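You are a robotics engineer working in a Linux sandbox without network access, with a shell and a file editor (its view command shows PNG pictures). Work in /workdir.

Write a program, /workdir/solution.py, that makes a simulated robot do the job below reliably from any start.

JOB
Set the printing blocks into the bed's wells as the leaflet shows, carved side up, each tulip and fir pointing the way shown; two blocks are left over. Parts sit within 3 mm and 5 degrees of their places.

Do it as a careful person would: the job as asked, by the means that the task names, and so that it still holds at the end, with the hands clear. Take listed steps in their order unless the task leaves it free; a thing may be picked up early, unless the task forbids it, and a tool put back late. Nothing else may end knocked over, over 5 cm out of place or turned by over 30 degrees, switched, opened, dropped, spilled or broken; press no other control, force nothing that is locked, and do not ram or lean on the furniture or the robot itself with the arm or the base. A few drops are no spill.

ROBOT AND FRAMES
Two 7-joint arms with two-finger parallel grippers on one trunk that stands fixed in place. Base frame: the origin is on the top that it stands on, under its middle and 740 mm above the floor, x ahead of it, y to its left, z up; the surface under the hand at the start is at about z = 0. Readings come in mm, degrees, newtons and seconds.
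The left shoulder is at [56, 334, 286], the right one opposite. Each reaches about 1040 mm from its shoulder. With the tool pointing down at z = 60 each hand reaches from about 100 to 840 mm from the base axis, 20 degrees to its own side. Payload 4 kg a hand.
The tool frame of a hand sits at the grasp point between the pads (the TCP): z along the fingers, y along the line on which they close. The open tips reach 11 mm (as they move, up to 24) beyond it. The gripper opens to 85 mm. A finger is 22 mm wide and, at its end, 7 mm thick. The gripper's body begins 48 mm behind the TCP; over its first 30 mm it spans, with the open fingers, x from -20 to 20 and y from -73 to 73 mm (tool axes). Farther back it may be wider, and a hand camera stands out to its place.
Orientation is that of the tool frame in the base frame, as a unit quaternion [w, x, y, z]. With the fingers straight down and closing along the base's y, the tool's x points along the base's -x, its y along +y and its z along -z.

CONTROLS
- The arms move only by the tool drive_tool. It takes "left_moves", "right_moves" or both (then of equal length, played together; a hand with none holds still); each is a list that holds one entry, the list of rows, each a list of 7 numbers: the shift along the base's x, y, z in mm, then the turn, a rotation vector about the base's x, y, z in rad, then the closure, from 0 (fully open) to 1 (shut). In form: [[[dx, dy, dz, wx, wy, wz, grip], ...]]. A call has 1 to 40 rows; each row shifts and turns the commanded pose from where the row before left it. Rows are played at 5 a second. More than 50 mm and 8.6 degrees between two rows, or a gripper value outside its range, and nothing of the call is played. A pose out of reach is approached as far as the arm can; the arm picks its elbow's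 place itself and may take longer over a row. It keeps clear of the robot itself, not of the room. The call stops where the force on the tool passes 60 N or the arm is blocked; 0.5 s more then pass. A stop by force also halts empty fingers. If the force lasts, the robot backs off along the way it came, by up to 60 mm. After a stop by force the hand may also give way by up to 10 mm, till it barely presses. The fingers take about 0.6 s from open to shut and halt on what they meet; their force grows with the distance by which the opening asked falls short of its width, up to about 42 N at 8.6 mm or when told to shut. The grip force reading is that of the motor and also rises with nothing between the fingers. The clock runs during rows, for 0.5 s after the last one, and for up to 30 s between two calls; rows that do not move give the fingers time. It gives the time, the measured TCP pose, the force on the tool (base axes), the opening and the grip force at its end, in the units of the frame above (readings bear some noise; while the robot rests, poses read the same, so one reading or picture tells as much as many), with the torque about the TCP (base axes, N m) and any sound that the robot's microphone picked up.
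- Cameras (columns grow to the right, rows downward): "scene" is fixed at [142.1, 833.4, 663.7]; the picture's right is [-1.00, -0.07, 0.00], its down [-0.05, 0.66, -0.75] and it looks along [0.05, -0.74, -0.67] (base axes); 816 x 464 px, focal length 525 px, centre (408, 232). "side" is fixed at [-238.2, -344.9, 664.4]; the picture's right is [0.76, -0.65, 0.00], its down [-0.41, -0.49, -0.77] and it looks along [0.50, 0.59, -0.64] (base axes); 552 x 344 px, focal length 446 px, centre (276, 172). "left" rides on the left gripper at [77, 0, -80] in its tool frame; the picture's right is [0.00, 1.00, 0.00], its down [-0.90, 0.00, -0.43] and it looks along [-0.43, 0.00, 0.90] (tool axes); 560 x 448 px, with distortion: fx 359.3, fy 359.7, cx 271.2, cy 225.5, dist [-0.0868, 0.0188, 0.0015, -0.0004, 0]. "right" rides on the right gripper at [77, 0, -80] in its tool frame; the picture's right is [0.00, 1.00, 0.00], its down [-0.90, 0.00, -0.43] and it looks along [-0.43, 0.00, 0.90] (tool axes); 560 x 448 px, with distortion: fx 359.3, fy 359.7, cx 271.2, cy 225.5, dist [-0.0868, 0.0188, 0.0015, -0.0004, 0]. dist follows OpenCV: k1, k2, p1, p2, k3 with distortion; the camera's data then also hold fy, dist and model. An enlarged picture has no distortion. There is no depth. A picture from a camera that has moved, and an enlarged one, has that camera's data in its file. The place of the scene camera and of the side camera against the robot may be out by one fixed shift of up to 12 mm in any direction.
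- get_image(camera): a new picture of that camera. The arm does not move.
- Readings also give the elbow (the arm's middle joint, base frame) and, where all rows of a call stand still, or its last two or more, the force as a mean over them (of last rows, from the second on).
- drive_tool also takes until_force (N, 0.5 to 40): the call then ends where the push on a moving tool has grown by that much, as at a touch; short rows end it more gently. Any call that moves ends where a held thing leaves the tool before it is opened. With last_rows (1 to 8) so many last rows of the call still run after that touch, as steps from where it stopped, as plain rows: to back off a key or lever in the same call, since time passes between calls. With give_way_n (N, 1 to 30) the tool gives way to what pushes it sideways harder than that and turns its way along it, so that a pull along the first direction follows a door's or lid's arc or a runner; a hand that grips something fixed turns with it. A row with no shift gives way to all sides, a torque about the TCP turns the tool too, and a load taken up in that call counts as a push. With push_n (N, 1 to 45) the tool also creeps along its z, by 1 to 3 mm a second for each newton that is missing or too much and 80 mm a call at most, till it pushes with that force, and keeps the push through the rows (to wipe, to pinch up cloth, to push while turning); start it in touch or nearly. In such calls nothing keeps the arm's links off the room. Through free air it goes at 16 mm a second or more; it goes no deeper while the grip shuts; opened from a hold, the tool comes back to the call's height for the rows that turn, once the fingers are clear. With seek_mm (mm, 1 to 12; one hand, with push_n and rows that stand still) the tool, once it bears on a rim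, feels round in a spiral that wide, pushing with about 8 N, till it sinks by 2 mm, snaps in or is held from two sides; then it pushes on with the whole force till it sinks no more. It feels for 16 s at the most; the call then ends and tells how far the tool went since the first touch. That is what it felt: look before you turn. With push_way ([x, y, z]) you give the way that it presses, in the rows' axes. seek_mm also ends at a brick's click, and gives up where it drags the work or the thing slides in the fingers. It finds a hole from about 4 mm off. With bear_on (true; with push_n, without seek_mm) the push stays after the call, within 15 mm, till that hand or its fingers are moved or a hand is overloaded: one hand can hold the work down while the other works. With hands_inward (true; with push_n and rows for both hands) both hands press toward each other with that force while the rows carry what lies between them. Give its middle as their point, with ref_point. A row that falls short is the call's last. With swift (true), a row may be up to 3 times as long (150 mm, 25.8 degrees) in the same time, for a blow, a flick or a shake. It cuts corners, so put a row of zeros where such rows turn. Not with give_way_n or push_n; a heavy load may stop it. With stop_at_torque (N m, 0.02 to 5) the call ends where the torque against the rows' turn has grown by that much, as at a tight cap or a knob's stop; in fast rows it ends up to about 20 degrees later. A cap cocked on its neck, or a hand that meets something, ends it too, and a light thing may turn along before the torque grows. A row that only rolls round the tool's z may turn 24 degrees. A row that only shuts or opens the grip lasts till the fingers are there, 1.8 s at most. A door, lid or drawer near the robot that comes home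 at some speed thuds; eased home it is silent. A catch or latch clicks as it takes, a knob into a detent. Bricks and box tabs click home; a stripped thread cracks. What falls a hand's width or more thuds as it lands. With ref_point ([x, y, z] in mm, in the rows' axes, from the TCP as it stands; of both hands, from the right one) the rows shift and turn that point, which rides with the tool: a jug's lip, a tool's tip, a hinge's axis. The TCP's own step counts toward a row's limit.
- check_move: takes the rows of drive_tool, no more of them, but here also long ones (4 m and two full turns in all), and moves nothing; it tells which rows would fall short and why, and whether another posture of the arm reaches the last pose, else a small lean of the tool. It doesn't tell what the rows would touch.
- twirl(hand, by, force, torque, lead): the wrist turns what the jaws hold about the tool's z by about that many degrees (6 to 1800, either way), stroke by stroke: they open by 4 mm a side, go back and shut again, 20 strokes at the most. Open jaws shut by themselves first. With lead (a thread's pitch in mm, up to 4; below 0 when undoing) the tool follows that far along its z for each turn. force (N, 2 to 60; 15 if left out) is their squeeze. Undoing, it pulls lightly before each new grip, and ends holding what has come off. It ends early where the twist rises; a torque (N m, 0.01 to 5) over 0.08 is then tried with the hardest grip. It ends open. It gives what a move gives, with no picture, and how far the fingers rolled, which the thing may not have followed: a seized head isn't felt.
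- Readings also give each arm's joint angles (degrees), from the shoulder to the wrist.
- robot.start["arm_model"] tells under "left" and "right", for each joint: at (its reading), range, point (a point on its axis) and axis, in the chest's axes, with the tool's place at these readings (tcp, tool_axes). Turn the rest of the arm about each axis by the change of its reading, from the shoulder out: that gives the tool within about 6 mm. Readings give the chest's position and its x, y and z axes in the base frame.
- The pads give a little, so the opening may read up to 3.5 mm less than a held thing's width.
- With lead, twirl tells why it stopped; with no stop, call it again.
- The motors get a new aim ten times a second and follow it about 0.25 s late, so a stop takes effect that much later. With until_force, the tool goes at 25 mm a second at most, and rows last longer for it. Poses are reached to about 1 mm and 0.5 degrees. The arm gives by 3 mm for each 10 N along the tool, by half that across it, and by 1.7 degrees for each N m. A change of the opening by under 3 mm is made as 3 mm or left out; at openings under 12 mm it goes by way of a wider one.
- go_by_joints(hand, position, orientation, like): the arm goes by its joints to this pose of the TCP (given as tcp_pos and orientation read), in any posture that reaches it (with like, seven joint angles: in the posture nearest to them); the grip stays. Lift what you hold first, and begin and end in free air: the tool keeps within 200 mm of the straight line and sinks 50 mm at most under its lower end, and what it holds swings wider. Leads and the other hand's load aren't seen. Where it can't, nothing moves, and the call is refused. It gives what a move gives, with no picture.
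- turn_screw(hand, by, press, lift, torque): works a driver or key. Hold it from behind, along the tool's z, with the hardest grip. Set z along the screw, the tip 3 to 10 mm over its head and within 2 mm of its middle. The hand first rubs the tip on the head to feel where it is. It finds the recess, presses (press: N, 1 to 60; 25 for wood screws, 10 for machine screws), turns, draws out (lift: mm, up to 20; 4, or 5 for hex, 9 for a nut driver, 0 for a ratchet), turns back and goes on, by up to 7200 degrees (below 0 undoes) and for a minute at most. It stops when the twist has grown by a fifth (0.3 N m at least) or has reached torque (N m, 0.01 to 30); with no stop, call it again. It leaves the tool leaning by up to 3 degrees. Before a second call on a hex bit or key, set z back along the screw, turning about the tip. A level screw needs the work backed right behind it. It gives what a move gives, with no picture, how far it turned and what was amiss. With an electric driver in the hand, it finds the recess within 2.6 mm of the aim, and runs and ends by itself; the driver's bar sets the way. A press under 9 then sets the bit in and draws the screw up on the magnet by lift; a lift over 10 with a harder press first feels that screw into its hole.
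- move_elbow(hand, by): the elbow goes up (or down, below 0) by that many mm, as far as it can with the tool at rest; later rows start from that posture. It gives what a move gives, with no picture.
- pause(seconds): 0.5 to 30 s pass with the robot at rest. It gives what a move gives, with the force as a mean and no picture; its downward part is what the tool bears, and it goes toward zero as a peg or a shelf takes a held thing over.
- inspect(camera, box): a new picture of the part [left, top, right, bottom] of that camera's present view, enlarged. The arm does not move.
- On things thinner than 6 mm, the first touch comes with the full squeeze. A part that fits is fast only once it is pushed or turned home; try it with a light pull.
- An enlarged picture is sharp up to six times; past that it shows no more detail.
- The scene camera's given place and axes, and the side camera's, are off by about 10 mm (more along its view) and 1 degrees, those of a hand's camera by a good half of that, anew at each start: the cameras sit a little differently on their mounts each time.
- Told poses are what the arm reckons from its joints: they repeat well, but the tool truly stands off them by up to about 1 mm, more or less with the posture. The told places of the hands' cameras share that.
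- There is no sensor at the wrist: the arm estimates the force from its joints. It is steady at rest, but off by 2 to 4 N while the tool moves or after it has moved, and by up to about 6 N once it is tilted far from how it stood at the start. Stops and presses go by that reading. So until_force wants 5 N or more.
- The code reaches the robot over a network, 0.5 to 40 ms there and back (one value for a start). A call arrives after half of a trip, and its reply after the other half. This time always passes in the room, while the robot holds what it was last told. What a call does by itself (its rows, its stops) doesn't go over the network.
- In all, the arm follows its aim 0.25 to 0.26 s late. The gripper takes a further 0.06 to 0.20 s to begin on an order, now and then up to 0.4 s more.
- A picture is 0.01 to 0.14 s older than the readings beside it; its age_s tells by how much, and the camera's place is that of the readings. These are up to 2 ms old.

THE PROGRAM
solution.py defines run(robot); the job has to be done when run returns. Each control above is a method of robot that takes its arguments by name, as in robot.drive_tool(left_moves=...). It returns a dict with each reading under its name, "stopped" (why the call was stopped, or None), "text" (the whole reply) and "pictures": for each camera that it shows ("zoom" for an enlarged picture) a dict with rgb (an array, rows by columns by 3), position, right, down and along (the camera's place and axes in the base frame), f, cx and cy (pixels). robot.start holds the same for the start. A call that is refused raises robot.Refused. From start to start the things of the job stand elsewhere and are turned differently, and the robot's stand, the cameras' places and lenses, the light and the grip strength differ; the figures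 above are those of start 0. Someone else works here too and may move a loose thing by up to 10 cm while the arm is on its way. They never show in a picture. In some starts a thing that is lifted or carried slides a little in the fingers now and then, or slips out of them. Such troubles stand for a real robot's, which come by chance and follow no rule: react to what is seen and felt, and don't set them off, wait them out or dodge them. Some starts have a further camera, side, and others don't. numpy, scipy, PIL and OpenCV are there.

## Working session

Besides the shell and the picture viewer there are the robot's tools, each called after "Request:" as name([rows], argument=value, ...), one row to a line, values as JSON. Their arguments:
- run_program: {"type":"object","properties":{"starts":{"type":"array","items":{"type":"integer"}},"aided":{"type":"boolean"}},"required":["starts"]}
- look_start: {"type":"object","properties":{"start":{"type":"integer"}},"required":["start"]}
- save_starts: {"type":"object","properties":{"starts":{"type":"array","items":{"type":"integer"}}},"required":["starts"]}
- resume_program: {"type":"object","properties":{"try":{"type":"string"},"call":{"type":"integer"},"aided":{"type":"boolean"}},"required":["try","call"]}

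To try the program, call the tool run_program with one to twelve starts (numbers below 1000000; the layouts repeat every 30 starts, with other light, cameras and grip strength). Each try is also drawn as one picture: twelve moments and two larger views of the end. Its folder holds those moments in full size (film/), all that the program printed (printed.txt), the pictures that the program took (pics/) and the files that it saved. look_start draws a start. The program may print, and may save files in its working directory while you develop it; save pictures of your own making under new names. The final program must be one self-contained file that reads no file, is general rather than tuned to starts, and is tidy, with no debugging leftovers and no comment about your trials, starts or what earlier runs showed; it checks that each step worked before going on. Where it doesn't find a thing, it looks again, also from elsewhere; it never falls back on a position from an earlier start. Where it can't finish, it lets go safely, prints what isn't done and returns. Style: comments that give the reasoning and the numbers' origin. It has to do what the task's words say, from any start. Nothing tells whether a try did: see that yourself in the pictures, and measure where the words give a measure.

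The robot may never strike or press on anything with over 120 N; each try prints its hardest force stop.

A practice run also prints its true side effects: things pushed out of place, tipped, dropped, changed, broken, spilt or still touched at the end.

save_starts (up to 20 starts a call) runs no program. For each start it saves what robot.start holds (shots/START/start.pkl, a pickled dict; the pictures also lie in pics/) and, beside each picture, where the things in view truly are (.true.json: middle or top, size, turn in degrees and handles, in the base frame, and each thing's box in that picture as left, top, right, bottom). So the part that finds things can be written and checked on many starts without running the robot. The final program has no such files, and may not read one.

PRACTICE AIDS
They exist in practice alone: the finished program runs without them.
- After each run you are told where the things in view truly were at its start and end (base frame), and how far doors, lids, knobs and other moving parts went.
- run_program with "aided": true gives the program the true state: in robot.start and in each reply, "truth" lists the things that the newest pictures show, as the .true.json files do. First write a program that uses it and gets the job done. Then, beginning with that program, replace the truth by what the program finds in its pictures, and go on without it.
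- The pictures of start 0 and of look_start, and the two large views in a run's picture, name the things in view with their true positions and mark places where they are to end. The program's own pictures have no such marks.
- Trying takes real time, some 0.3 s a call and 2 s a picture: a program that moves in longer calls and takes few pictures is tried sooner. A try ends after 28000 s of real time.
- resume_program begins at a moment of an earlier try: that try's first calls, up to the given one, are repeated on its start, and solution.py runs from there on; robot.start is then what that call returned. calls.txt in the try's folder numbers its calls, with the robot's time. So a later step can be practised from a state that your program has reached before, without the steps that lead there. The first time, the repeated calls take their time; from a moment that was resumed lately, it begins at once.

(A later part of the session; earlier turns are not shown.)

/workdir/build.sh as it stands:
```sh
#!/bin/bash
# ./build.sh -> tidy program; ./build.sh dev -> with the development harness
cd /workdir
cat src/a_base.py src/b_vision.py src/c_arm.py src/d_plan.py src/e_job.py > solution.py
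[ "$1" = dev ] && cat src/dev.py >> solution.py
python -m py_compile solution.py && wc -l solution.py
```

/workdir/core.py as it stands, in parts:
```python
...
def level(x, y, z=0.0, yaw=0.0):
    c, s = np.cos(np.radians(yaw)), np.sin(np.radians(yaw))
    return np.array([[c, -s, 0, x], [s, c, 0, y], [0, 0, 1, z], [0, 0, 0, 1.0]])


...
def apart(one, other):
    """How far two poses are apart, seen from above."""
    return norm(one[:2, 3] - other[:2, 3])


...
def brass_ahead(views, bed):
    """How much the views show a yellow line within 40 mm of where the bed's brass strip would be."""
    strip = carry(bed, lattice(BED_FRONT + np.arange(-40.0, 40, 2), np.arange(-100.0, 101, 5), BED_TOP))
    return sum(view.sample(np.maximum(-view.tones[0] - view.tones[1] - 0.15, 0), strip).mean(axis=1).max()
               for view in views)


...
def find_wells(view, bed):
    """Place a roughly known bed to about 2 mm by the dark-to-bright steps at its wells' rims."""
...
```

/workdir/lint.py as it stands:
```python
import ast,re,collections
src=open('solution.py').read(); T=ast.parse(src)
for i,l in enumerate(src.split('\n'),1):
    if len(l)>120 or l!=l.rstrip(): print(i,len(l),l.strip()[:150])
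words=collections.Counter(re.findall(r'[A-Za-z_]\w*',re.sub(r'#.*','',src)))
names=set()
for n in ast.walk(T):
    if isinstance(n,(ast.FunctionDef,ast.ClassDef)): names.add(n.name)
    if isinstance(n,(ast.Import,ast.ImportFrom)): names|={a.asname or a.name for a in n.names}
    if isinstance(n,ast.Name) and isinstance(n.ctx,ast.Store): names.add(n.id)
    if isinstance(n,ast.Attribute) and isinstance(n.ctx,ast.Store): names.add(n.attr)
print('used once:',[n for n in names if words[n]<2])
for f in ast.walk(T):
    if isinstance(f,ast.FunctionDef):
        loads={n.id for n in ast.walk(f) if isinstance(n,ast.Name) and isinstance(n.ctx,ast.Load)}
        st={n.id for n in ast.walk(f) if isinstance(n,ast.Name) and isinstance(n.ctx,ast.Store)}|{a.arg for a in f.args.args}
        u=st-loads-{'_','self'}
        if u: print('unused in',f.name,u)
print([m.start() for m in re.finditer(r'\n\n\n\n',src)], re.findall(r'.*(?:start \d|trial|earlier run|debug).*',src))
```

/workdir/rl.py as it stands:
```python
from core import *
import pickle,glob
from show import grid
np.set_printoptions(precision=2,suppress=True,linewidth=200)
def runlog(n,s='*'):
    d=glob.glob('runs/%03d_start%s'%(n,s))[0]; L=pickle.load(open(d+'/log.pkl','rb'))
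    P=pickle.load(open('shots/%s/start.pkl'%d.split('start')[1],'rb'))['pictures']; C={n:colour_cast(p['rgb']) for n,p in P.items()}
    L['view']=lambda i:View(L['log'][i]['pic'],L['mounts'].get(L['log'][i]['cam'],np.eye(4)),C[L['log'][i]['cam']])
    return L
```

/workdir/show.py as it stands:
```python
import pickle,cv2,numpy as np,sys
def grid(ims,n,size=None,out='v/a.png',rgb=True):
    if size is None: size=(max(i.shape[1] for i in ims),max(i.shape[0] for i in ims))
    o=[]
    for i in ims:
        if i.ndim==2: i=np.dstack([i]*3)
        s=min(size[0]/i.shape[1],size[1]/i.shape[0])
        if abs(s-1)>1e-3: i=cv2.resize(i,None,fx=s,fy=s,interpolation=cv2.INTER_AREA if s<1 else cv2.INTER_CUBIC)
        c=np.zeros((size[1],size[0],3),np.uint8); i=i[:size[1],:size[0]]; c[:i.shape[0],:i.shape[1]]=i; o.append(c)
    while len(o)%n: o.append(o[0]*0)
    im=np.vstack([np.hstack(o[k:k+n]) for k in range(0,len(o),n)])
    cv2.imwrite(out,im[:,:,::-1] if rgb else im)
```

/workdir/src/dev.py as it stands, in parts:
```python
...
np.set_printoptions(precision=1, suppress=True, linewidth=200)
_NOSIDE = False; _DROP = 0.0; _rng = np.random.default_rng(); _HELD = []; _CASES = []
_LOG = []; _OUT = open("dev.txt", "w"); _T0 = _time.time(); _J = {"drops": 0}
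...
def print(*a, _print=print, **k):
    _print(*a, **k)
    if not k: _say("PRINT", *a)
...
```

```bash
cd /workdir && cat > t30.py <<'E'
# calibration views of logged runs: does find_wells + brass give the right way round, from rough beds that are off?
from rl import *
rng=np.random.default_rng(1)
for d in sorted(glob.glob('runs/01[34]_start*')):
    n,s=int(d[5:8]),int(d.split('start')[1]); L=runlog(n,s); out=[]
    for first in (0,4):
        cam=L['log'][first]['cam']; vs=[L['view'](i) for i in range(first,first+4) if L['log'][i]['cam']==cam]
        for v in vs: v.pose=v.told
        true=L['beds'][cam]; rough=true@level(*rng.uniform(-60,60,2),0,rng.uniform(-10,10))
        es=[]
        for v in vs:
            w=find_wells(v,rough); a,b=brass_ahead(vs,w),brass_ahead(vs,w@level(0,0,0,180))
            es.append('%.0f(%.1f/%.1f)'%(apart(w,true),a,b))
        out.append(cam[0]+' '+' '.join(es))
    print(s,' | '.join(out),flush=True)
E
timeout 550 python t30.py
```

```text
11 r 3(1.4/0.0) 2(1.4/0.0) 1(1.4/0.0) 3(1.4/0.0) | l 4(0.9/0.0) 4(0.9/0.0) 4(0.9/0.0) 6(0.9/0.0)
13 l 5(1.4/0.0) 4(1.1/0.0) 7(1.4/0.0) 6(1.4/0.0) | r 2(1.3/0.0) 2(1.3/0.0) 1(1.3/0.0) 1(1.3/0.0)
14 r 6(1.1/0.0) 6(1.1/0.0) 4(1.2/0.0) 3(1.1/0.1) | l 10(1.1/0.0) 11(1.1/0.0) 8(1.1/0.0) 8(1.1/0.0)
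15 l 7(0.9/0.0) 5(1.0/0.0) 6(1.1/0.0) 8(1.2/0.0) | r 4(1.3/0.0) 4(1.2/0.0) 4(1.3/0.0) 4(1.3/0.0)
17 l 5(1.2/0.0) 6(1.2/0.0) 7(1.2/0.0) 7(1.2/0.0) | r 7(1.3/0.0) 8(1.3/0.0) 5(1.3/0.0) 7(1.3/0.0)
18 r 2(1.2/0.0) 5(1.2/0.0) 6(1.2/0.0) 5(1.2/0.0) | l 1(1.1/0.0) 6(1.2/0.0) 1(1.0/0.0) 3(1.1/0.0)
21 r 7(1.1/0.3) 5(1.3/0.3) 3(1.4/0.3) 4(1.4/0.3) | l 8(0.8/0.3) 9(0.8/0.1) 6(0.8/0.2) 6(0.9/0.1)
22 l 7(1.2/0.0) 7(1.2/0.0) 5(1.2/0.0) 6(1.2/0.0) | r 4(1.3/0.0) 5(1.3/0.0) 4(1.3/0.0) 3(1.3/0.0)
23 l 8(1.0/0.0) 8(1.0/0.0) 10(1.0/0.0) 8(1.1/0.0) | r 2(1.2/0.0) 5(1.2/0.0) 7(1.2/0.0) 6(1.2/0.0)
4 l 8(1.0/0.0) 9(1.1/0.0) 11(1.1/0.0) 10(1.1/0.0) | r 7(1.4/0.0) 7(1.4/0.0) 6(1.4/0.0) 7(1.3/0.0)
6 r 9(1.0/0.2) 9(1.0/0.0) 4(1.0/0.1) 7(1.0/0.0) | l 7(1.2/0.1) 10(1.1/0.2) 6(1.1/0.2) 7(1.2/0.2)
9 r 5(1.2/0.0) 4(1.2/0.0) 5(1.2/0.0) 4(1.2/0.0) | l 2(1.1/0.0) 2(1.1/0.0) 0(1.1/0.0) 0(1.1/0.0)
25 l 3(1.3/0.0) 3(1.3/0.0) 3(1.3/0.0) 2(1.3/0.0) | r 3(1.4/0.0) 3(1.4/0.0) 6(1.4/0.0) 4(1.4/0.0)
29 l 4(1.2/0.0) 4(1.2/0.0) 5(1.2/0.0) 6(1.2/0.0) | r 4(1.3/0.0) 3(1.3/0.0) 5(1.3/0.0) 5(1.2/0.0)
3 r 9(1.4/0.0) 7(1.3/0.0) 1(1.3/0.0) 5(1.2/0.0) | l 11(0.9/0.0) 20(0.9/0.0) 5(0.9/0.0) 9(0.9/0.0)
```

```bash
cd /workdir && ./build.sh dev && sed -i 's/^_NOSIDE = False/_NOSIDE = True/' solution.py && grep -n "^_NOSIDE" solution.py
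```

```text
2022 solution.py
1921:_NOSIDE = True; _DROP = 0.0; _rng = np.random.default_rng(); _HELD = []; _CASES = []
```

Request:
run_program(starts=[1082,1013,1058,1076,1092,1071,1077,1005,1009,33,1044,29])

```text
start 1082: the program ran to its end; ended at 298 s after 228 calls; force stops 0; side effects: none; picture: runs/020_start1082/film.png
truly, at the start (base frame, mm): tulip block middle [93.0, -247.0, 13.0], turned -104.0 degrees; rosette block middle [399.0, -142.0, 13.0], turned -9.0 degrees; tulip block middle [397.0, 231.0, 13.0], turned -151.0 degrees; fir block middle [32.0, -88.0, 13.0], turned -136.0 degrees; fir block middle [397.0, -240.0, 13.0], turned 123.0 degrees; rosette block middle [316.0, -124.0, 13.0], turned -26.0 degrees; rosette block middle [102.0, 134.0, 13.0], turned 104.0 degrees; tulip block middle [357.0, -308.0, 13.0], turned 143.0 degrees; tulip block middle [232.0, 388.0, 13.0], turned 119.0 degrees; fir block middle [170.0, -98.0, 13.0], turned -44.0 degrees; rosette block middle [399.0, 319.0, 13.0], turned 38.0 degrees; fir block middle [185.0, 280.0, 13.0], turned 57.0 degrees; leaflet middle [559.0, 39.0, 133.0], turned -87.0 degrees; sample ledger middle [660.0, -508.0, 30.0], turned -94.0 degrees; sample ledger middle [660.0, -515.0, 10.0], turned -94.0 degrees; lozenge block middle [297.0, 230.0, 13.0], turned 95.0 degrees
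truly, at the end (base frame, mm): tulip block middle [263.0, 22.0, 25.0], turned 0.0 degrees; rosette block middle [375.0, 22.0, 25.0], turned 0.0 degrees; tulip block middle [375.0, 134.0, 25.0], turned -90.0 degrees; fir block middle [235.0, -34.0, 25.0], turned -90.0 degrees; fir block middle [291.0, 78.0, 25.0], turned 180.0 degrees; rosette block middle [235.0, 78.0, 25.0], turned 0.0 degrees; rosette block middle [319.0, 134.0, 25.0], turned 90.0 degrees; tulip block middle [263.0, 134.0, 25.0], turned 90.0 degrees; tulip block middle [319.0, 22.0, 25.0], turned 180.0 degrees; fir block middle [347.0, 78.0, 25.0], turned 0.0 degrees; rosette block middle [291.0, -34.0, 25.0], turned 0.0 degrees; fir block middle [347.0, -34.0, 25.0], turned 90.0 degrees; lozenge block middle [297.0, 230.0, 13.0], turned 95.0 degrees; lozenge block middle [297.0, 302.0, 13.0], turned 91.0 degrees; leaflet middle [559.0, 39.0, 133.0], turned -87.0 degrees
Looking for the tulip block, as the fingers missed it.
All twelve blocks sit in their wells.
sim 298 s, real 594 s, calls 228, pics 51

start 1013: the program ran to its end; ended at 351 s after 242 calls; force stops 0; side effects: none; picture: runs/020_start1013/film.png
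truly, at the start (base frame, mm): tulip block middle [232.0, -255.0, 13.0], turned 115.0 degrees; rosette block middle [373.0, -18.0, 13.0], turned 5.0 degrees; tulip block middle [359.0, 343.0, 13.0], turned 94.0 degrees; fir block middle [145.0, -114.0, 13.0], turned -78.0 degrees; fir block middle [479.0, -99.0, 13.0], turned 70.0 degrees; rosette block middle [310.0, -31.0, 13.0], turned 8.0 degrees; rosette block middle [77.0, 241.0, 13.0], turned -10.0 degrees; tulip block middle [249.0, -114.0, 13.0], turned -93.0 degrees; tulip block middle [53.0, 450.0, 13.0], turned -32.0 degrees; fir block middle [188.0, -25.0, 13.0], turned -155.0 degrees; rosette block middle [443.0, 433.0, 13.0], turned -73.0 degrees; fir block middle [142.0, 390.0, 13.0], turned -67.0 degrees; leaflet middle [562.0, 168.0, 133.0], turned -79.0 degrees; lozenge block middle [297.0, 330.0, 13.0], turned 95.0 degrees; sample ledger middle [660.0, -408.0, 30.0], turned -94.0 degrees; lozenge block middle [297.0, 402.0, 13.0], turned 91.0 degrees
truly, at the end (base frame, mm): tulip block middle [319.0, 122.0, 25.0], turned -180.0 degrees; rosette block middle [319.0, 234.0, 25.0], turned 0.0 degrees; tulip block middle [263.0, 234.0, 25.0], turned 90.0 degrees; fir block middle [347.0, 66.0, 25.0], turned 90.0 degrees; fir block middle [347.0, 178.0, 25.0], turned 0.0 degrees; rosette block middle [235.0, 178.0, 25.0], turned 0.0 degrees; rosette block middle [291.0, 66.0, 25.0], turned 0.0 degrees; tulip block middle [375.0, 234.0, 25.0], turned -90.0 degrees; tulip block middle [263.0, 122.0, 25.0], turned 0.0 degrees; fir block middle [291.0, 178.0, 25.0], turned -180.0 degrees; rosette block middle [375.0, 122.0, 25.0], turned -90.0 degrees; fir block middle [235.0, 66.0, 25.0], turned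 -90.0 degrees; leaflet middle [562.0, 168.0, 133.0], turned -79.0 degrees; lozenge block middle [297.0, 330.0, 13.0], turned 95.0 degrees; lozenge block middle [297.0, 402.0, 13.0], turned 91.0 degrees
All twelve blocks sit in their wells.
sim 351 s, real 644 s, calls 242, pics 51

start 1058: the program ran to its end; ended at 313 s after 230 calls; force stops 0; side effects: none; picture: runs/020_start1058/film.png
truly, at the start (base frame, mm): tulip block middle [587.0, -544.0, 13.0], turned -97.0 degrees; rosette block middle [571.0, -300.0, 13.0], turned 66.0 degrees; tulip block middle [328.0, -32.0, 13.0], turned -18.0 degrees; fir block middle [476.0, -529.0, 13.0], turned -44.0 degrees; fir block middle [656.0, -393.0, 13.0], turned 115.0 degrees; rosette block middle [511.0, -373.0, 13.0], turned 15.0 degrees; rosette block middle [181.0, -309.0, 13.0], turned 114.0 degrees; tulip block middle [532.0, -456.0, 13.0], turned -79.0 degrees; tulip block middle [31.0, -150.0, 13.0], turned 126.0 degrees; fir block middle [407.0, -490.0, 13.0], turned 64.0 degrees; rosette block middle [265.0, 86.0, 13.0], turned 119.0 degrees; fir block middle [203.0, -173.0, 13.0], turned -173.0 degrees; leaflet middle [672.0, -118.0, 133.0], turned -49.0 degrees; lozenge block middle [259.0, -122.0, 13.0], turned 140.0 degrees; lozenge block middle [209.0, -71.0, 13.0], turned 136.0 degrees
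truly, at the end (base frame, mm): tulip block middle [422.0, -253.0, 25.0], turned -135.0 degrees; rosette block middle [343.0, -175.0, 25.0], turned 45.0 degrees; tulip block middle [304.0, -215.0, 25.0], turned 135.0 degrees; fir block middle [402.0, -353.0, 25.0], turned -45.0 degrees; fir block middle [481.0, -273.0, 25.0], turned 135.0 degrees; rosette block middle [323.0, -274.0, 25.0], turned 45.0 degrees; rosette block middle [442.0, -314.0, 25.0], turned -135.0 degrees; tulip block middle [382.0, -135.0, 25.0], turned -45.0 degrees; tulip block middle [383.0, -294.0, 25.0], turned 45.0 degrees; fir block middle [402.0, -195.0, 25.0], turned 45.0 degrees; rosette block middle [462.0, -215.0, 25.0], turned 135.0 degrees; fir block middle [363.0, -234.0, 25.0], turned -135.0 degrees; lozenge block middle [259.0, -122.0, 13.0], turned 140.0 degrees; lozenge block middle [209.0, -71.0, 13.0], turned 136.0 degrees; linen cop middle [304.0, 403.0, 75.0], turned 85.0 degrees; linen cop middle [233.0, 460.0, 75.0], turned 45.0 degrees
Looking for the fir block, as the fingers missed it.
All twelve blocks sit in their wells.
sim 313 s, real 614 s, calls 230, pics 51

start 1076: the program ran to its end; ended at 282 s after 206 calls; force stops 0; side effects: none; picture: runs/020_start1076/film.png
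truly, at the start (base frame, mm): tulip block middle [318.0, -189.0, 13.0], turned -121.0 degrees; rosette block middle [404.0, -36.0, 13.0], turned -2.0 degrees; tulip block middle [364.0, 340.0, 13.0], turned 109.0 degrees; fir block middle [189.0, -110.0, 13.0], turned -70.0 degrees; fir block middle [471.0, -39.0, 13.0], turned 109.0 degrees; rosette block middle [338.0, -42.0, 13.0], turned 15.0 degrees; rosette block middle [74.0, 213.0, 13.0], turned -20.0 degrees; tulip block middle [185.0, -22.0, 13.0], turned 103.0 degrees; tulip block middle [280.0, 469.0, 13.0], turned -123.0 degrees; fir block middle [245.0, -34.0, 13.0], turned 1.0 degrees; rosette block middle [379.0, 453.0, 13.0], turned 94.0 degrees; fir block middle [220.0, 383.0, 13.0], turned 103.0 degrees; leaflet middle [605.0, 241.0, 133.0], turned -85.0 degrees; lozenge block middle [297.0, 330.0, 13.0], turned 95.0 degrees; lozenge block middle [297.0, 402.0, 13.0], turned 91.0 degrees
truly, at the end (base frame, mm): tulip block middle [319.0, 122.0, 25.0], turned -180.0 degrees; rosette block middle [375.0, 122.0, 25.0], turned 0.0 degrees; tulip block middle [263.0, 234.0, 25.0], turned 90.0 degrees; fir block middle [347.0, 66.0, 25.0], turned 90.0 degrees; fir block middle [291.0, 178.0, 25.0], turned -180.0 degrees; rosette block middle [235.0, 178.0, 25.0], turned 0.0 degrees; rosette block middle [291.0, 66.0, 25.0], turned 0.0 degrees; tulip block middle [263.0, 122.0, 25.0], turned 0.0 degrees; tulip block middle [375.0, 234.0, 25.0], turned -90.0 degrees; fir block middle [347.0, 178.0, 25.0], turned 0.0 degrees; rosette block middle [319.0, 234.0, 25.0], turned 90.0 degrees; fir block middle [235.0, 66.0, 25.0], turned -90.0 degrees; lozenge block middle [297.0, 330.0, 13.0], turned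 95.0 degrees; leaflet middle [605.0, 241.0, 133.0], turned -85.0 degrees; lozenge block middle [297.0, 402.0, 13.0], turned 91.0 degrees
All twelve blocks sit in their wells.
sim 282 s, real 538 s, calls 206, pics 47

start 1092: the program ran to its end; ended at 286 s after 221 calls; force stops 0; side effects: none; picture: runs/020_start1092/film.png
truly, at the start (base frame, mm): tulip block middle [109.0, -41.0, 13.0], turned -178.0 degrees; rosette block middle [327.0, 62.0, 13.0], turned -33.0 degrees; tulip block middle [578.0, 299.0, 13.0], turned -4.0 degrees; fir block middle [186.0, 245.0, 13.0], turned -106.0 degrees; fir block middle [268.0, 10.0, 13.0], turned 29.0 degrees; rosette block middle [242.0, 112.0, 13.0], turned -54.0 degrees; rosette block middle [334.0, 411.0, 13.0], turned 180.0 degrees; tulip block middle [171.0, 17.0, 13.0], turned 160.0 degrees; tulip block middle [470.0, 547.0, 13.0], turned 119.0 degrees; fir block middle [190.0, 158.0, 13.0], turned -37.0 degrees; rosette block middle [621.0, 380.0, 13.0], turned -161.0 degrees; fir block middle [328.0, 505.0, 13.0], turned -59.0 degrees; leaflet middle [574.0, 26.0, 133.0], turned -130.0 degrees; lozenge block middle [565.0, 428.0, 13.0], turned 46.0 degrees; lozenge block middle [514.0, 377.0, 13.0], turned 50.0 degrees
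truly, at the end (base frame, mm): tulip block middle [343.0, 254.0, 25.0], turned -45.0 degrees; rosette block middle [422.0, 175.0, 25.0], turned -45.0 degrees; tulip block middle [422.0, 333.0, 25.0], turned 45.0 degrees; fir block middle [284.0, 234.0, 25.0], turned -135.0 degrees; fir block middle [403.0, 274.0, 25.0], turned 135.0 degrees; rosette block middle [324.0, 195.0, 25.0], turned -45.0 degrees; rosette block middle [462.0, 293.0, 25.0], turned 135.0 degrees; tulip block middle [501.0, 254.0, 25.0], turned -135.0 degrees; tulip block middle [382.0, 214.0, 25.0], turned 135.0 degrees; fir block middle [363.0, 155.0, 25.0], turned 45.0 degrees; rosette block middle [363.0, 313.0, 25.0], turned -135.0 degrees; fir block middle [442.0, 234.0, 25.0], turned -45.0 degrees; lozenge block middle [514.0, 377.0, 13.0], turned 50.0 degrees; leaflet middle [574.0, 26.0, 133.0], turned -130.0 degrees; lozenge block middle [565.0, 428.0, 13.0], turned 46.0 degrees
Looking for the tulip block, as the fingers missed it.
All twelve blocks sit in their wells.
sim 286 s, real 560 s, calls 221, pics 50

start 1071: the program ran to its end; ended at 360 s after 254 calls; force stops 0; side effects: none; picture: runs/020_start1071/film.png
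truly, at the start (base frame, mm): tulip block middle [18.0, 167.0, 13.0], turned 53.0 degrees; rosette block middle [349.0, 39.0, 13.0], turned -17.0 degrees; tulip block middle [577.0, 285.0, 13.0], turned -18.0 degrees; fir block middle [106.0, 248.0, 13.0], turned -122.0 degrees; fir block middle [254.0, -6.0, 13.0], turned 62.0 degrees; rosette block middle [254.0, 134.0, 13.0], turned -46.0 degrees; rosette block middle [408.0, 487.0, 13.0], turned 94.0 degrees; tulip block middle [216.0, 83.0, 13.0], turned 5.0 degrees; tulip block middle [656.0, 480.0, 13.0], turned 69.0 degrees; fir block middle [226.0, 286.0, 13.0], turned -48.0 degrees; rosette block middle [631.0, 382.0, 13.0], turned 171.0 degrees; fir block middle [454.0, 578.0, 13.0], turned 0.0 degrees; leaflet middle [545.0, -16.0, 133.0], turned -136.0 degrees; lozenge block middle [514.0, 377.0, 13.0], turned 50.0 degrees; lozenge block middle [565.0, 428.0, 13.0], turned 46.0 degrees
truly, at the end (base frame, mm): tulip block middle [382.0, 214.0, 25.0], turned 135.0 degrees; rosette block middle [362.0, 314.0, 25.0], turned -45.0 degrees; tulip block middle [343.0, 254.0, 25.0], turned -45.0 degrees; fir block middle [283.0, 234.0, 25.0], turned -135.0 degrees; fir block middle [442.0, 234.0, 25.0], turned -45.0 degrees; rosette block middle [462.0, 294.0, 25.0], turned -45.0 degrees; rosette block middle [422.0, 175.0, 25.0], turned 45.0 degrees; tulip block middle [502.0, 254.0, 25.0], turned -135.0 degrees; tulip block middle [422.0, 333.0, 25.0], turned 45.0 degrees; fir block middle [402.0, 274.0, 25.0], turned 135.0 degrees; rosette block middle [323.0, 195.0, 25.0], turned 135.0 degrees; fir block middle [363.0, 155.0, 25.0], turned 46.0 degrees; leaflet middle [545.0, -16.0, 133.0], turned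 -136.0 degrees; lozenge block middle [514.0, 377.0, 13.0], turned 50.0 degrees; lozenge block middle [565.0, 428.0, 13.0], turned 46.0 degrees
Looking for the tulip block, as the fingers missed it.
Looking for the tulip block, as it slipped out of the fingers.
Trying another way, as the block lies otherwise than planned for.
All twelve blocks sit in their wells.
sim 360 s, real 681 s, calls 254, pics 56

start 1077: the program ran to its end; ended at 305 s after 226 calls; force stops 0; side effects: none; picture: runs/020_start1077/film.png
truly, at the start (base frame, mm): tulip block middle [22.0, -172.0, 13.0], turned 127.0 degrees; rosette block middle [469.0, -108.0, 13.0], turned 36.0 degrees; tulip block middle [385.0, 244.0, 13.0], turned -24.0 degrees; fir block middle [142.0, -183.0, 13.0], turned -62.0 degrees; fir block middle [398.0, -207.0, 13.0], turned 115.0 degrees; rosette block middle [375.0, -131.0, 13.0], turned -14.0 degrees; rosette block middle [86.0, 100.0, 13.0], turned -32.0 degrees; tulip block middle [308.0, -250.0, 13.0], turned 53.0 degrees; tulip block middle [229.0, 261.0, 13.0], turned -56.0 degrees; fir block middle [149.0, -41.0, 13.0], turned -26.0 degrees; rosette block middle [383.0, 328.0, 13.0], turned -156.0 degrees; fir block middle [52.0, 246.0, 13.0], turned -23.0 degrees; leaflet middle [577.0, 165.0, 133.0], turned -78.0 degrees; sample ledger middle [660.0, -508.0, 30.0], turned -94.0 degrees; sample ledger middle [660.0, -515.0, 10.0], turned -94.0 degrees; lozenge block middle [297.0, 230.0, 13.0], turned 95.0 degrees
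truly, at the end (base frame, mm): tulip block middle [263.0, 22.0, 25.0], turned 0.0 degrees; rosette block middle [375.0, 22.0, 25.0], turned 0.0 degrees; tulip block middle [263.0, 134.0, 25.0], turned 90.0 degrees; fir block middle [347.0, -34.0, 25.0], turned 90.0 degrees; fir block middle [291.0, 78.0, 25.0], turned -180.0 degrees; rosette block middle [235.0, 78.0, 25.0], turned 0.0 degrees; rosette block middle [319.0, 134.0, 25.0], turned 0.0 degrees; tulip block middle [319.0, 22.0, 25.0], turned -180.0 degrees; tulip block middle [375.0, 134.0, 25.0], turned -90.0 degrees; fir block middle [347.0, 78.0, 25.0], turned 0.0 degrees; rosette block middle [291.0, -34.0, 25.0], turned 180.0 degrees; fir block middle [235.0, -34.0, 25.0], turned -90.0 degrees; leaflet middle [577.0, 165.0, 133.0], turned -78.0 degrees; lozenge block middle [297.0, 230.0, 13.0], turned 95.0 degrees; lozenge block middle [297.0, 302.0, 13.0], turned 91.0 degrees; linen cop middle [690.0, 660.0, 75.0], turned 0.0 degrees
Trying another way, as the right arm found no way.
All twelve blocks sit in their wells.
sim 305 s, real 580 s, calls 226, pics 49

start 1005: the program ran to its end; ended at 328 s after 256 calls; force stops 0; side effects: none; picture: runs/020_start1005/film.png
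truly, at the start (base frame, mm): tulip block middle [221.0, -206.0, 13.0], turned 107.0 degrees; rosette block middle [411.0, -141.0, 13.0], turned 120.0 degrees; tulip block middle [366.0, 250.0, 13.0], turned -169.0 degrees; fir block middle [144.0, -200.0, 13.0], turned -99.0 degrees; fir block middle [418.0, -227.0, 13.0], turned 114.0 degrees; rosette block middle [317.0, -133.0, 13.0], turned -9.0 degrees; rosette block middle [114.0, 177.0, 13.0], turned 11.0 degrees; tulip block middle [213.0, -129.0, 13.0], turned 93.0 degrees; tulip block middle [214.0, 401.0, 13.0], turned -37.0 degrees; fir block middle [95.0, -26.0, 13.0], turned -29.0 degrees; rosette block middle [349.0, 382.0, 13.0], turned 1.0 degrees; fir block middle [214.0, 322.0, 13.0], turned 144.0 degrees; leaflet middle [578.0, -60.0, 133.0], turned -91.0 degrees; lozenge block middle [297.0, 230.0, 13.0], turned 95.0 degrees; sample ledger middle [660.0, -508.0, 30.0], turned -94.0 degrees; sample ledger middle [660.0, -515.0, 10.0], turned -94.0 degrees
truly, at the end (base frame, mm): tulip block middle [319.0, 22.0, 25.0], turned 180.0 degrees; rosette block middle [375.0, 22.0, 25.0], turned 91.0 degrees; tulip block middle [375.0, 134.0, 25.0], turned -90.0 degrees; fir block middle [235.0, -34.0, 25.0], turned -90.0 degrees; fir block middle [291.0, 78.0, 25.0], turned -180.0 degrees; rosette block middle [235.0, 78.0, 25.0], turned 0.0 degrees; rosette block middle [319.0, 134.0, 25.0], turned 0.0 degrees; tulip block middle [263.0, 134.0, 25.0], turned 90.0 degrees; tulip block middle [263.0, 22.0, 25.0], turned 0.0 degrees; fir block middle [347.0, -34.0, 25.0], turned 90.0 degrees; rosette block middle [291.0, -34.0, 25.0], turned 0.0 degrees; fir block middle [347.0, 78.0, 25.0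], turned 0.0 degrees; sample ledger middle [660.0, -508.0, 30.0], turned -94.0 degrees; lozenge block middle [297.0, 230.0, 13.0], turned 95.0 degrees; sample ledger middle [660.0, -515.0, 10.0], turned -94.0 degrees; lozenge block middle [297.0, 302.0, 13.0], turned 91.0 degrees
Looking for the tulip block, as it slipped out of the fingers.
Looking for the tulip block, as it slipped out of the fingers.
Looking for the fir block, as it slipped out of the fingers.
All twelve blocks sit in their wells.
sim 328 s, real 629 s, calls 256, pics 58

start 1009: the program ran to its end; ended at 344 s after 243 calls; force stops 0; side effects: none; picture: runs/020_start1009/film.png
truly, at the start (base frame, mm): tulip block middle [558.0, -621.0, 13.0], turned 119.0 degrees; rosette block middle [631.0, -279.0, 13.0], turned 34.0 degrees; tulip block middle [380.0, -18.0, 13.0], turned 37.0 degrees; fir block middle [556.0, -519.0, 13.0], turned 157.0 degrees; fir block middle [702.0, -373.0, 13.0], turned 123.0 degrees; rosette block middle [509.0, -388.0, 13.0], turned 30.0 degrees; rosette block middle [201.0, -381.0, 13.0], turned 65.0 degrees; tulip block middle [473.0, -480.0, 13.0], turned -81.0 degrees; tulip block middle [91.0, -49.0, 13.0], turned -129.0 degrees; fir block middle [324.0, -421.0, 13.0], turned 9.0 degrees; rosette block middle [190.0, 7.0, 13.0], turned -14.0 degrees; fir block middle [72.0, -223.0, 13.0], turned 104.0 degrees; leaflet middle [634.0, -66.0, 133.0], turned -46.0 degrees; lozenge block middle [259.0, -122.0, 13.0], turned 140.0 degrees; lozenge block middle [209.0, -71.0, 13.0], turned 136.0 degrees
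truly, at the end (base frame, mm): tulip block middle [422.0, -254.0, 25.0], turned -135.0 degrees; rosette block middle [462.0, -214.0, 25.0], turned 45.0 degrees; tulip block middle [303.0, -214.0, 25.0], turned 135.0 degrees; fir block middle [362.0, -234.0, 25.0], turned -135.0 degrees; fir block middle [481.0, -274.0, 25.0], turned 135.0 degrees; rosette block middle [323.0, -274.0, 25.0], turned 45.0 degrees; rosette block middle [442.0, -313.0, 25.0], turned 135.0 degrees; tulip block middle [383.0, -135.0, 25.0], turned -45.0 degrees; tulip block middle [382.0, -294.0, 25.0], turned 45.0 degrees; fir block middle [402.0, -195.0, 25.0], turned 45.0 degrees; rosette block middle [343.0, -175.0, 25.0], turned -45.0 degrees; fir block middle [403.0, -353.0, 25.0], turned -45.0 degrees; lozenge block middle [259.0, -122.0, 13.0], turned 140.0 degrees; lozenge block middle [209.0, -71.0, 13.0], turned 136.0 degrees; leaflet middle [634.0, -66.0, 133.0], turned -46.0 degrees
Looking for the tulip block, as the fingers missed it.
All twelve blocks sit in their wells.
sim 344 s, real 640 s, calls 243, pics 55

start 33: the program ran to its end; ended at 304 s after 224 calls; force stops 0; side effects: none; picture: runs/020_start33/film.png
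truly, at the start (base frame, mm): tulip block middle [12.0, 156.0, 13.0], turned 34.0 degrees; rosette block middle [328.0, 65.0, 13.0], turned -48.0 degrees; tulip block middle [618.0, 372.0, 13.0], turned -1.0 degrees; fir block middle [152.0, 280.0, 13.0], turned -138.0 degrees; fir block middle [247.0, -18.0, 13.0], turned 77.0 degrees; rosette block middle [263.0, 122.0, 13.0], turned -44.0 degrees; rosette block middle [290.0, 417.0, 13.0], turned 35.0 degrees; tulip block middle [143.0, 86.0, 13.0], turned 56.0 degrees; tulip block middle [499.0, 521.0, 13.0], turned 24.0 degrees; fir block middle [178.0, 168.0, 13.0], turned -42.0 degrees; rosette block middle [701.0, 180.0, 13.0], turned 179.0 degrees; fir block middle [392.0, 531.0, 13.0], turned 67.0 degrees; leaflet middle [505.0, -2.0, 133.0], turned -134.0 degrees; lozenge block middle [565.0, 428.0, 13.0], turned 46.0 degrees; lozenge block middle [514.0, 377.0, 13.0], turned 50.0 degrees
truly, at the end (base frame, mm): tulip block middle [383.0, 214.0, 25.0], turned 135.0 degrees; rosette block middle [462.0, 294.0, 25.0], turned -45.0 degrees; tulip block middle [501.0, 254.0, 25.0], turned -135.0 degrees; fir block middle [283.0, 234.0, 25.0], turned -135.0 degrees; fir block middle [403.0, 274.0, 25.0], turned 135.0 degrees; rosette block middle [362.0, 313.0, 25.0], turned -45.0 degrees; rosette block middle [423.0, 175.0, 25.0], turned 45.0 degrees; tulip block middle [422.0, 334.0, 25.0], turned 45.0 degrees; tulip block middle [342.0, 254.0, 25.0], turned -45.0 degrees; fir block middle [442.0, 234.0, 25.0], turned -45.0 degrees; rosette block middle [323.0, 194.0, 25.0], turned 135.0 degrees; fir block middle [363.0, 155.0, 25.0], turned 45.0 degrees; lozenge block middle [514.0, 377.0, 13.0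], turned 50.0 degrees; lozenge block middle [565.0, 428.0, 13.0], turned 46.0 degrees; leaflet middle [505.0, -2.0, 133.0], turned -134.0 degrees
Trying another way, as the left arm found no way.
All twelve blocks sit in their wells.
sim 304 s, real 594 s, calls 224, pics 52

start 1044: the program ran to its end; ended at 297 s after 222 calls; force stops 0; side effects: none; picture: runs/020_start1044/film.png
truly, at the start (base frame, mm): tulip block middle [493.0, -494.0, 13.0], turned -85.0 degrees; rosette block middle [501.0, -265.0, 13.0], turned 51.0 degrees; tulip block middle [316.0, 49.0, 13.0], turned 148.0 degrees; fir block middle [365.0, -429.0, 13.0], turned -84.0 degrees; fir block middle [559.0, -314.0, 13.0], turned 143.0 degrees; rosette block middle [445.0, -325.0, 13.0], turned 40.0 degrees; rosette block middle [156.0, -301.0, 13.0], turned -33.0 degrees; tulip block middle [503.0, -371.0, 13.0], turned 145.0 degrees; tulip block middle [-27.0, -169.0, 13.0], turned 104.0 degrees; fir block middle [388.0, -359.0, 13.0], turned 42.0 degrees; rosette block middle [187.0, 55.0, 13.0], turned -140.0 degrees; fir block middle [43.0, -96.0, 13.0], turned -14.0 degrees; leaflet middle [590.0, -68.0, 133.0], turned -47.0 degrees; lozenge block middle [189.0, -52.0, 13.0], turned 140.0 degrees
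truly, at the end (base frame, mm): tulip block middle [351.0, -183.0, 25.0], turned -135.0 degrees; rosette block middle [391.0, -144.0, 25.0], turned 45.0 degrees; tulip block middle [311.0, -64.0, 25.0], turned -45.0 degrees; fir block middle [292.0, -163.0, 25.0], turned -135.0 degrees; fir block middle [411.0, -203.0, 25.0], turned 135.0 degrees; rosette block middle [252.0, -203.0, 25.0], turned 45.0 degrees; rosette block middle [371.0, -243.0, 25.0], turned -45.0 degrees; tulip block middle [312.0, -223.0, 25.0], turned 45.0 degrees; tulip block middle [232.0, -144.0, 25.0], turned 135.0 degrees; fir block middle [332.0, -124.0, 25.0], turned 45.0 degrees; rosette block middle [272.0, -104.0, 25.0], turned -135.0 degrees; fir block middle [332.0, -282.0, 25.0], turned -45.0 degrees; lozenge block middle [189.0, -52.0, 13.0], turned 140.0 degrees; lozenge block middle [138.0, -1.0, 13.0], turned 136.0 degrees; leaflet middle [590.0, -68.0, 133.0], turned -47.0 degrees
Looking for the fir block, as it slipped out of the fingers.
All twelve blocks sit in their wells.
sim 297 s, real 580 s, calls 222, pics 50

start 29: the program ran to its end; ended at 249 s after 201 calls; force stops 0; side effects: none; picture: runs/020_start29/film.png
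truly, at the start (base frame, mm): tulip block middle [77.0, -151.0, 13.0], turned -104.0 degrees; rosette block middle [397.0, -140.0, 13.0], turned -102.0 degrees; tulip block middle [372.0, 254.0, 13.0], turned -176.0 degrees; fir block middle [221.0, -183.0, 13.0], turned -145.0 degrees; fir block middle [409.0, -238.0, 13.0], turned -15.0 degrees; rosette block middle [326.0, -125.0, 13.0], turned -1.0 degrees; rosette block middle [113.0, 98.0, 13.0], turned 85.0 degrees; tulip block middle [338.0, -204.0, 13.0], turned -1.0 degrees; tulip block middle [321.0, 373.0, 13.0], turned 128.0 degrees; fir block middle [174.0, -113.0, 13.0], turned -128.0 degrees; rosette block middle [495.0, 267.0, 13.0], turned -113.0 degrees; fir block middle [219.0, 265.0, 13.0], turned 0.0 degrees; leaflet middle [571.0, -38.0, 133.0], turned -93.0 degrees; sample ledger middle [660.0, -508.0, 30.0], turned -94.0 degrees; sample ledger middle [660.0, -515.0, 10.0], turned -94.0 degrees
truly, at the end (base frame, mm): tulip block middle [263.0, 22.0, 25.0], turned 0.0 degrees; rosette block middle [375.0, 22.0, 25.0], turned -90.0 degrees; tulip block middle [263.0, 134.0, 25.0], turned 90.0 degrees; fir block middle [291.0, 78.0, 25.0], turned -180.0 degrees; fir block middle [235.0, -34.0, 25.0], turned -90.0 degrees; rosette block middle [235.0, 78.0, 25.0], turned 0.0 degrees; rosette block middle [319.0, 134.0, 25.0], turned 90.0 degrees; tulip block middle [375.0, 134.0, 25.0], turned -90.0 degrees; tulip block middle [319.0, 22.0, 25.0], turned -180.0 degrees; fir block middle [347.0, -34.0, 25.0], turned 90.0 degrees; rosette block middle [291.0, -34.0, 25.0], turned -90.0 degrees; fir block middle [347.0, 78.0, 25.0], turned 0.0 degrees; lozenge block middle [297.0, 230.0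, 13.0], turned 95.0 degrees; lozenge block middle [297.0, 302.0, 13.0], turned 91.0 degrees; leaflet middle [571.0, -38.0, 133.0], turned -93.0 degrees
All twelve blocks sit in their wells.
sim 249 s, real 498 s, calls 201, pics 47
```

```bash
cd /workdir && cp -r src src_020 && ./build.sh && python lint.py && grep -c "development harness\|_DROP\|_NOSIDE\|pickle\|open(" solution.py; sed -n 173,455p src/c_arm.py
```

```text
1915 solution.py
used once: []
[] []
2
        return frame(rotations, np.column_stack([places, height]))

    def wrist_and_elbow(self, poses):
        wrist = carry(poses, [(0, 0, -WRIST_TO_TCP)])[:, 0]
        span, line = norm(wrist - self.shoulder)[:, None], unit(wrist - self.shoulder)
        along = (UPPER_ARM ** 2 - FOREARM ** 2 + span ** 2) / (2 * span)
        up = unit([0, 0, 1] - line * line[:, 2:])
        return wrist, self.shoulder + along * line + np.sqrt(np.maximum(UPPER_ARM ** 2 - along ** 2, 0)) * up

    def balls(self, poses, elbows=None):
        wrist, highest = self.wrist_and_elbow(poses)
        elbow = (highest if elbows is None else np.asarray(elbows))[:, None]
        return np.concatenate([carry(poses, HAND[:, :3]),
                               elbow + FOREARM_BALLS[:, None] * (wrist[:, None] - elbow),
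                               elbow + UPPER_ARM_BALLS[:, None] * (self.shoulder - elbow)], axis=1)

    def hinge(self, poses):
        """The axis about which the wrist bends, times the sine of that bend."""
        wrist, elbow = self.wrist_and_elbow(poses)
        return np.cross(unit(wrist - elbow), poses[:, :3, 2])

    def present_balls(self):
        return self.balls(self.pose[None], [self.reading("elbow")])

    def slack(self, poses, working=False):
        """For each pose, the room (mm or degrees) left to each limit of the arm and of the room.

        While `working`, the fingers may be down among the blocks.
        """
        around, above = self.room.gaps(self.balls(poses))
        wrist, elbow = self.wrist_and_elbow(poses)
        span, outward = norm(wrist - self.shoulder), unit((wrist - self.shoulder) * [1, 1, 0])
        bend = np.degrees(np.arccos(np.clip(np.sum(unit(wrist - elbow) * poses[:, :3, 2], axis=1), -1, 1)))
        # Two joints line up, and the arm may flip over, where the upper arm stands upright and
        # where the wrist straightens. So the one has to lean forward and the other to bend inward.
        forward = np.sum((elbow - self.shoulder) * outward, axis=1)
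        inward = np.degrees(np.sum(self.hinge(poses) * np.cross([0, 0, 1], outward), axis=1))
        return np.column_stack([around.min(axis=1), above[:, FINGER_BALLS * working:].min(axis=1), span - NEAREST,
                                FARTHEST - span, 110 - bend, forward - 50, inward - 5, 165 - abs(bearing(outward))])

    def ease(self, poses, elbows=None):
        """For each pose, the room left to the robot's trunk and to the last joint's stop.

        The robot guards these limits itself, and the balls are too large by up to SQUEEZE, so
        going under zero by that much is worth a question to check_move.
        """
        balls = self.balls(poses, elbows)
        trunk = from_rods(balls, MAST + self.other.column) - RADII - 6
        own = from_rods(balls[:, :len(HAND)], self.column) - HAND[:, 3] - 6
        return np.min([trunk.min(axis=1), own.min(axis=1), 1.5 * (158 - abs(self.states_of(poses)[:, 3]))], axis=0)

    def comfort(self, poses, working=False):
        """Zero for poses that are plainly free, up to SQUEEZE below for doubtful ones, else -inf."""
        twist = bearing(-np.einsum("nij,ni->nj", poses[:, :3, 1::-1], self.hinge(poses)))  # of the last joint
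        ease = np.minimum(np.minimum(self.ease(poses), 1.5 * (158 - abs(twist))), 0)
        return np.where((self.slack(poses, working).min(axis=1) > 0) & (ease > -SQUEEZE), ease, -np.inf)

    def effort(self, starts, goals):
        """About how many rows lie between poses."""
        one, other = self.states_of(starts), self.states_of(goals)
        heading = abs(other[:, 0] + other[:, 3] - one[:, 0] - one[:, 3])
        return np.maximum(norm(goals[:, :3, 3] - starts[:, :3, 3]) / ROW_SHIFT, heading / ROW_TURN)

    def free_test(self, ends, wary):
        """A test that passes states with room to all limits, and to the other arm if `wary`.

        Near an end that lacks some room, a state may lack as much.
        """
        def margins(states):
            poses = self.poses_of(states)
            # A block on its side stands higher than `slack` reckons, so a route doesn't dip.
            columns = [self.slack(poses), self.ease(poses), states[:, 2] - min(*ends[:, 2], 110 if self.loaded else 85)]
            if wary:
                columns.append(from_balls(self.balls(poses), self.other.present_balls()) - 25)
            if self.loaded:
                # A block is carried low and well inside the table, where it comes to no harm if it slips.
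                depth = carry(inverse(self.room.bed), poses[:, :3, 3])[:, 0]
                columns += [200 - states[:, 2], depth - TABLE_BACK - 105]
            return np.column_stack(columns)

        def free(states):
            flat = states.reshape(-1, 6)
            least = (np.clip(2 - rows_between(flat, ends) / 6, 0, 1)[..., None] * lacking).min(axis=1)
            return np.all(margins(flat) >= least - 2, axis=1).reshape(states.shape[:-1])

        lacking = np.minimum(margins(ends), 0)
        return free

    def aims(self, tree):
        """Random states, half of them close to the tree, for it to find its way out of tight places."""
        near = self.dice.choice(tips_of(tree), 20) + 3 * STATE_ROW * self.dice.normal(size=(20, 6))
        return np.vstack([np.clip(near, *STATE_RANGE), self.dice.uniform(*STATE_RANGE, size=(20, 6))])

    def route(self, goal, wary, direct=True):
        """A chain of free poses to a goal, or None. Trees grow from both ends till they meet."""
        ends = self.states_of(np.array([self.pose, goal]))
        free = self.free_test(ends, wary)
        if direct and free(along_trail(ends, 50)).all():
            return self.poses_of(along_trail(ends, 50))
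        trees = [ends[:1]], [ends[1:]]
        for count in range(30):
            one, other = trees[count % 2], trees[1 - count % 2]
            grow(one, self.aims(one), free)
            grow(other, tips_of(one[-30:]), free)
            lengths = [np.array([norm(np.diff(trail, axis=0) / STATE_ROW).sum() for trail in tree]) for tree in trees]
            totals = np.where(rows_between(*map(tips_of, trees)) < 0.3, np.add.outer(*lengths), np.inf)
            if np.isfinite(totals.min()):
                first, second = np.unravel_index(totals.argmin(), totals.shape)
                trail = np.vstack([trees[0][first], trees[1][second][::-1]])
                return self.poses_of(along_trail(straightened(trail, free) if direct else trail, 70))
        return None

    # -- The arm as it will really move --

    def kinematics(self, joints):
        """The tool's pose, and a point on each joint's axis with its direction."""
        link, points, axes = self.chest, [], []
        for angle, point, axis in zip(joints - self.model["at"], self.model["point"], self.model["axis"]):
            points.append(carry(link, point))
            axes.append(link[:3, :3] @ axis)
            rotation = cv2.Rodrigues(np.radians(angle) * unit(axis))[0]
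            link = link @ frame(rotation, point - rotation @ point)
        return link @ frame(self.model["tool_axes"].T, self.model["tcp"]), np.array(points), np.array(axes)

    def foresee(self, poses):
        """The arm's balls along a chain of poses, and for how many poses all is well.

        drive_tool turns the joints by the least that it can (metres against radians), which swings
        the elbow aside by up to a third of the hand's spin: toward the wall, it may be.
        """
        joints, track, elbows = np.array(self.reading("joint angles"), float), [], []
        for pose in poses:
            for _ in range(2):
                tool, points, axes = self.kinematics(joints)
                jacobian = np.vstack([np.cross(axes, tool[:3, 3] - points).T / 1000, axes.T])
                error = [*(pose[:3, 3] - tool[:3, 3]) / 1000, *cv2.Rodrigues(pose[:3, :3] @ tool[:3, :3].T)[0][:, 0]]
                damped = jacobian @ jacobian.T + 1e-5 * np.eye(6)
                joints = joints + np.degrees(jacobian.T @ np.linalg.solve(damped, error))
            track.append(joints)
            elbows.append(points[3])
        balls = self.balls(poses, elbows)
        margins = np.column_stack([self.room.gaps(balls)[0][:, len(HAND):].min(axis=1) - 10,
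                                   self.ease(poses, elbows) + SQUEEZE, JOINT_BOUNDS - np.abs(track)])
        well = np.all(margins >= np.minimum(margins[0] - 2, 0), axis=1)
        return balls, len(poses) if well.all() else int(well.argmin())

    # -- Moves --

    def call(self, control, **arguments):
        reply = getattr(self.robot, control)(**arguments)
        self.readings.update(reply)
        if self.loaded and self.reading("gripper_width") < 30:
            self.loaded = False
            raise Astray("it slipped out of the fingers")
        return reply

    def moves(self, rows):
        return {f"{self.name}_moves": [[[*map(float, row), float(self.closure)] for row in rows]]}

    def allows(self, poses):
        """Ask the robot, which knows its own limits best, whether it can follow these poses."""
        chain = np.array([self.pose, *poses])
        rows = paced(chain, max(1.0, len(paced(chain)) / 36))
        try:
            return "fall short" not in self.robot.check_move(**self.moves(rows))["text"]
        except self.robot.Refused:
            return False

    def follow(self, poses, **options):
        """Drive from the measured pose through poses; False if a stop ended the move."""
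        rows = paced(np.array([self.pose, *poses]))
        for part in np.array_split(rows, -(-len(rows) // 40)):
            if self.call("drive_tool", **self.moves(part), **options)["stopped"]:
                return False
        return True

    def is_at(self, goal):
        return norm(goal[:3, 3] - self.pose[:3, 3]) < 6 and angle_between(goal, self.pose) < 3

    def travel(self, goal, then=(), yielding=False):
        """Go to a pose through free air, so that the poses `then` can follow.

        The other arm makes way, unless this one is `yielding` to it. Where the elbow would swing
        too far, the way is taken in legs, with the elbow lifted between them.
        """
        wary, refusals = yielding, 0
        for attempt in range(8):
            self.lift_elbow(15 if attempt else 35)
            route = self.route(goal, wary, direct=refusals < 2)
            if route is None or refusals > 3:
                break
            chain = np.array([*route, *then])
            balls, count = self.foresee(chain)
            if count < len(chain):
                if not attempt and self.swivel() > 15:
                    continue
                chain = route = route[:min(count, len(route)) * 3 // 4 + 1]
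                if self.effort(route[:1], route[-1:])[0] < 2:
                    refusals += not self.untangle()
                    continue
            if not (yielding or self.other.make_way(balls[len(chain) - 1::-3])):
                wary, refusals = True, refusals + 1 + wary
            elif not self.allows(chain):
                refusals += 1
            elif not (self.follow(route) and self.is_at(route[-1])):
                raise Trouble(f"the {self.name} arm did not arrive")
            elif self.is_at(goal):
                return
        raise Trouble(f"the {self.name} arm found no way")

    def make_way(self, swept):
        """Park clear of the postures that the other arm is about to take; False if there's no place."""
        if from_balls(self.present_balls(), swept)[0] > 30:
            return True
        tree = [self.states_of(self.pose[None])]
        free = self.free_test(tree[0], True)
        for _ in range(12):
            grow(tree, self.aims(tree), free)
        parks = self.poses_of(tips_of(tree))
        gaps = from_balls(self.balls(parks), swept)
        room = np.minimum(self.room.gaps(self.balls(parks))[0].min(axis=1), self.ease(parks))
        # Away from the bed is best, as the other arm keeps coming back to it.
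        merit = (np.minimum(gaps, 200) + 0.25 * np.minimum(norm(parks[:, :2, 3] - self.room.bed[:2, 3]), 550)
                 + np.minimum(room, 60) - 3 * self.effort(self.pose[None], parks))
        for index in [index for index in np.argsort(-merit) if gaps[index] > 45][:12:4]:
            with suppress(Trouble):
                self.travel(parks[index], yielding=True)
            if from_balls(self.present_balls(), swept)[0] > 30:
                return True
        return False

    def swivel(self):
        """By how many degrees the elbow has swung aside from the top."""
        (wrist,), (highest,) = self.wrist_and_elbow(self.pose[None])
        line = unit(wrist - self.shoulder)
        one, other = (unit(np.cross(line, elbow - self.shoulder)) for elbow in (highest, self.reading("elbow")))
        return np.degrees(np.arccos(np.clip(one @ other, -1, 1)))

    def lift_elbow(self, tolerance):
        """Lift the elbow if it has swung aside by more than so many degrees."""
        rise = self.wrist_and_elbow(self.pose[None])[1][0, 2] - self.reading("elbow")[2]
        if self.swivel() > tolerance and rise > 6:
            with suppress(self.robot.Refused):
                self.call("move_elbow", hand=self.name, by=float(rise + 10))

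    def untangle(self):
        """Bring back the plain posture if the shoulder or the wrist has flipped; True if it did."""
        joints = self.reading("joint angles")
        if max(abs(joints[2]), abs(joints[4])) < 100:
            return False
        # The joints swing the hand wide, so this is done high up and far from the trunk.
        azimuth, _, _, spin, _, _ = self.states_of(self.pose[None])[0]
        turns = np.clip(azimuth + np.arange(-60, 61, 15), -120, 120)
        places = self.poses_of(np.array([(angle, 430, 220, np.clip(spin, -90, 90), 0, 0) for angle in turns]))
        balls = self.balls(places)
        place = places[np.minimum(self.room.gaps(balls)[0].min(axis=1), self.ease(places)).argmax()]
        route = self.route(place, True)
        if route is not None and self.allows(route):
            self.follow(route)
        azimuth, _, height, spin, _, _ = self.states_of(self.pose[None])[0]
        way = self.model["axis"][0, 2]  # the two arms count these joints in opposite senses
        if height > 150:
            with suppress(self.robot.Refused):
                self.call("go_by_joints", hand=self.name, position=self.reading("tcp_pos"),
                          orientation=self.reading("orientation"),
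                          like=[float(way * azimuth), 20.0, 0.0, 100.0, 0.0, 60.0, float(way * spin)])
                return True
        return False

    def open_to(self, opening):
        self.closure, self.loaded = 1 - opening / 85, False
        self.call("drive_tool", **self.moves(np.zeros((1, 6))))

    def grip(self):
        """Shut the fingers; True if they hold a block (its width may read 3.5 mm short)."""
        self.open_to(0)
        self.loaded = 33 < self.reading("gripper_width") < 41
        return self.loaded

    # -- Camera --

    def look(self):
        return View(self.robot.get_image(camera=self.name)["pictures"][self.name], self.mount, self.cast)
```

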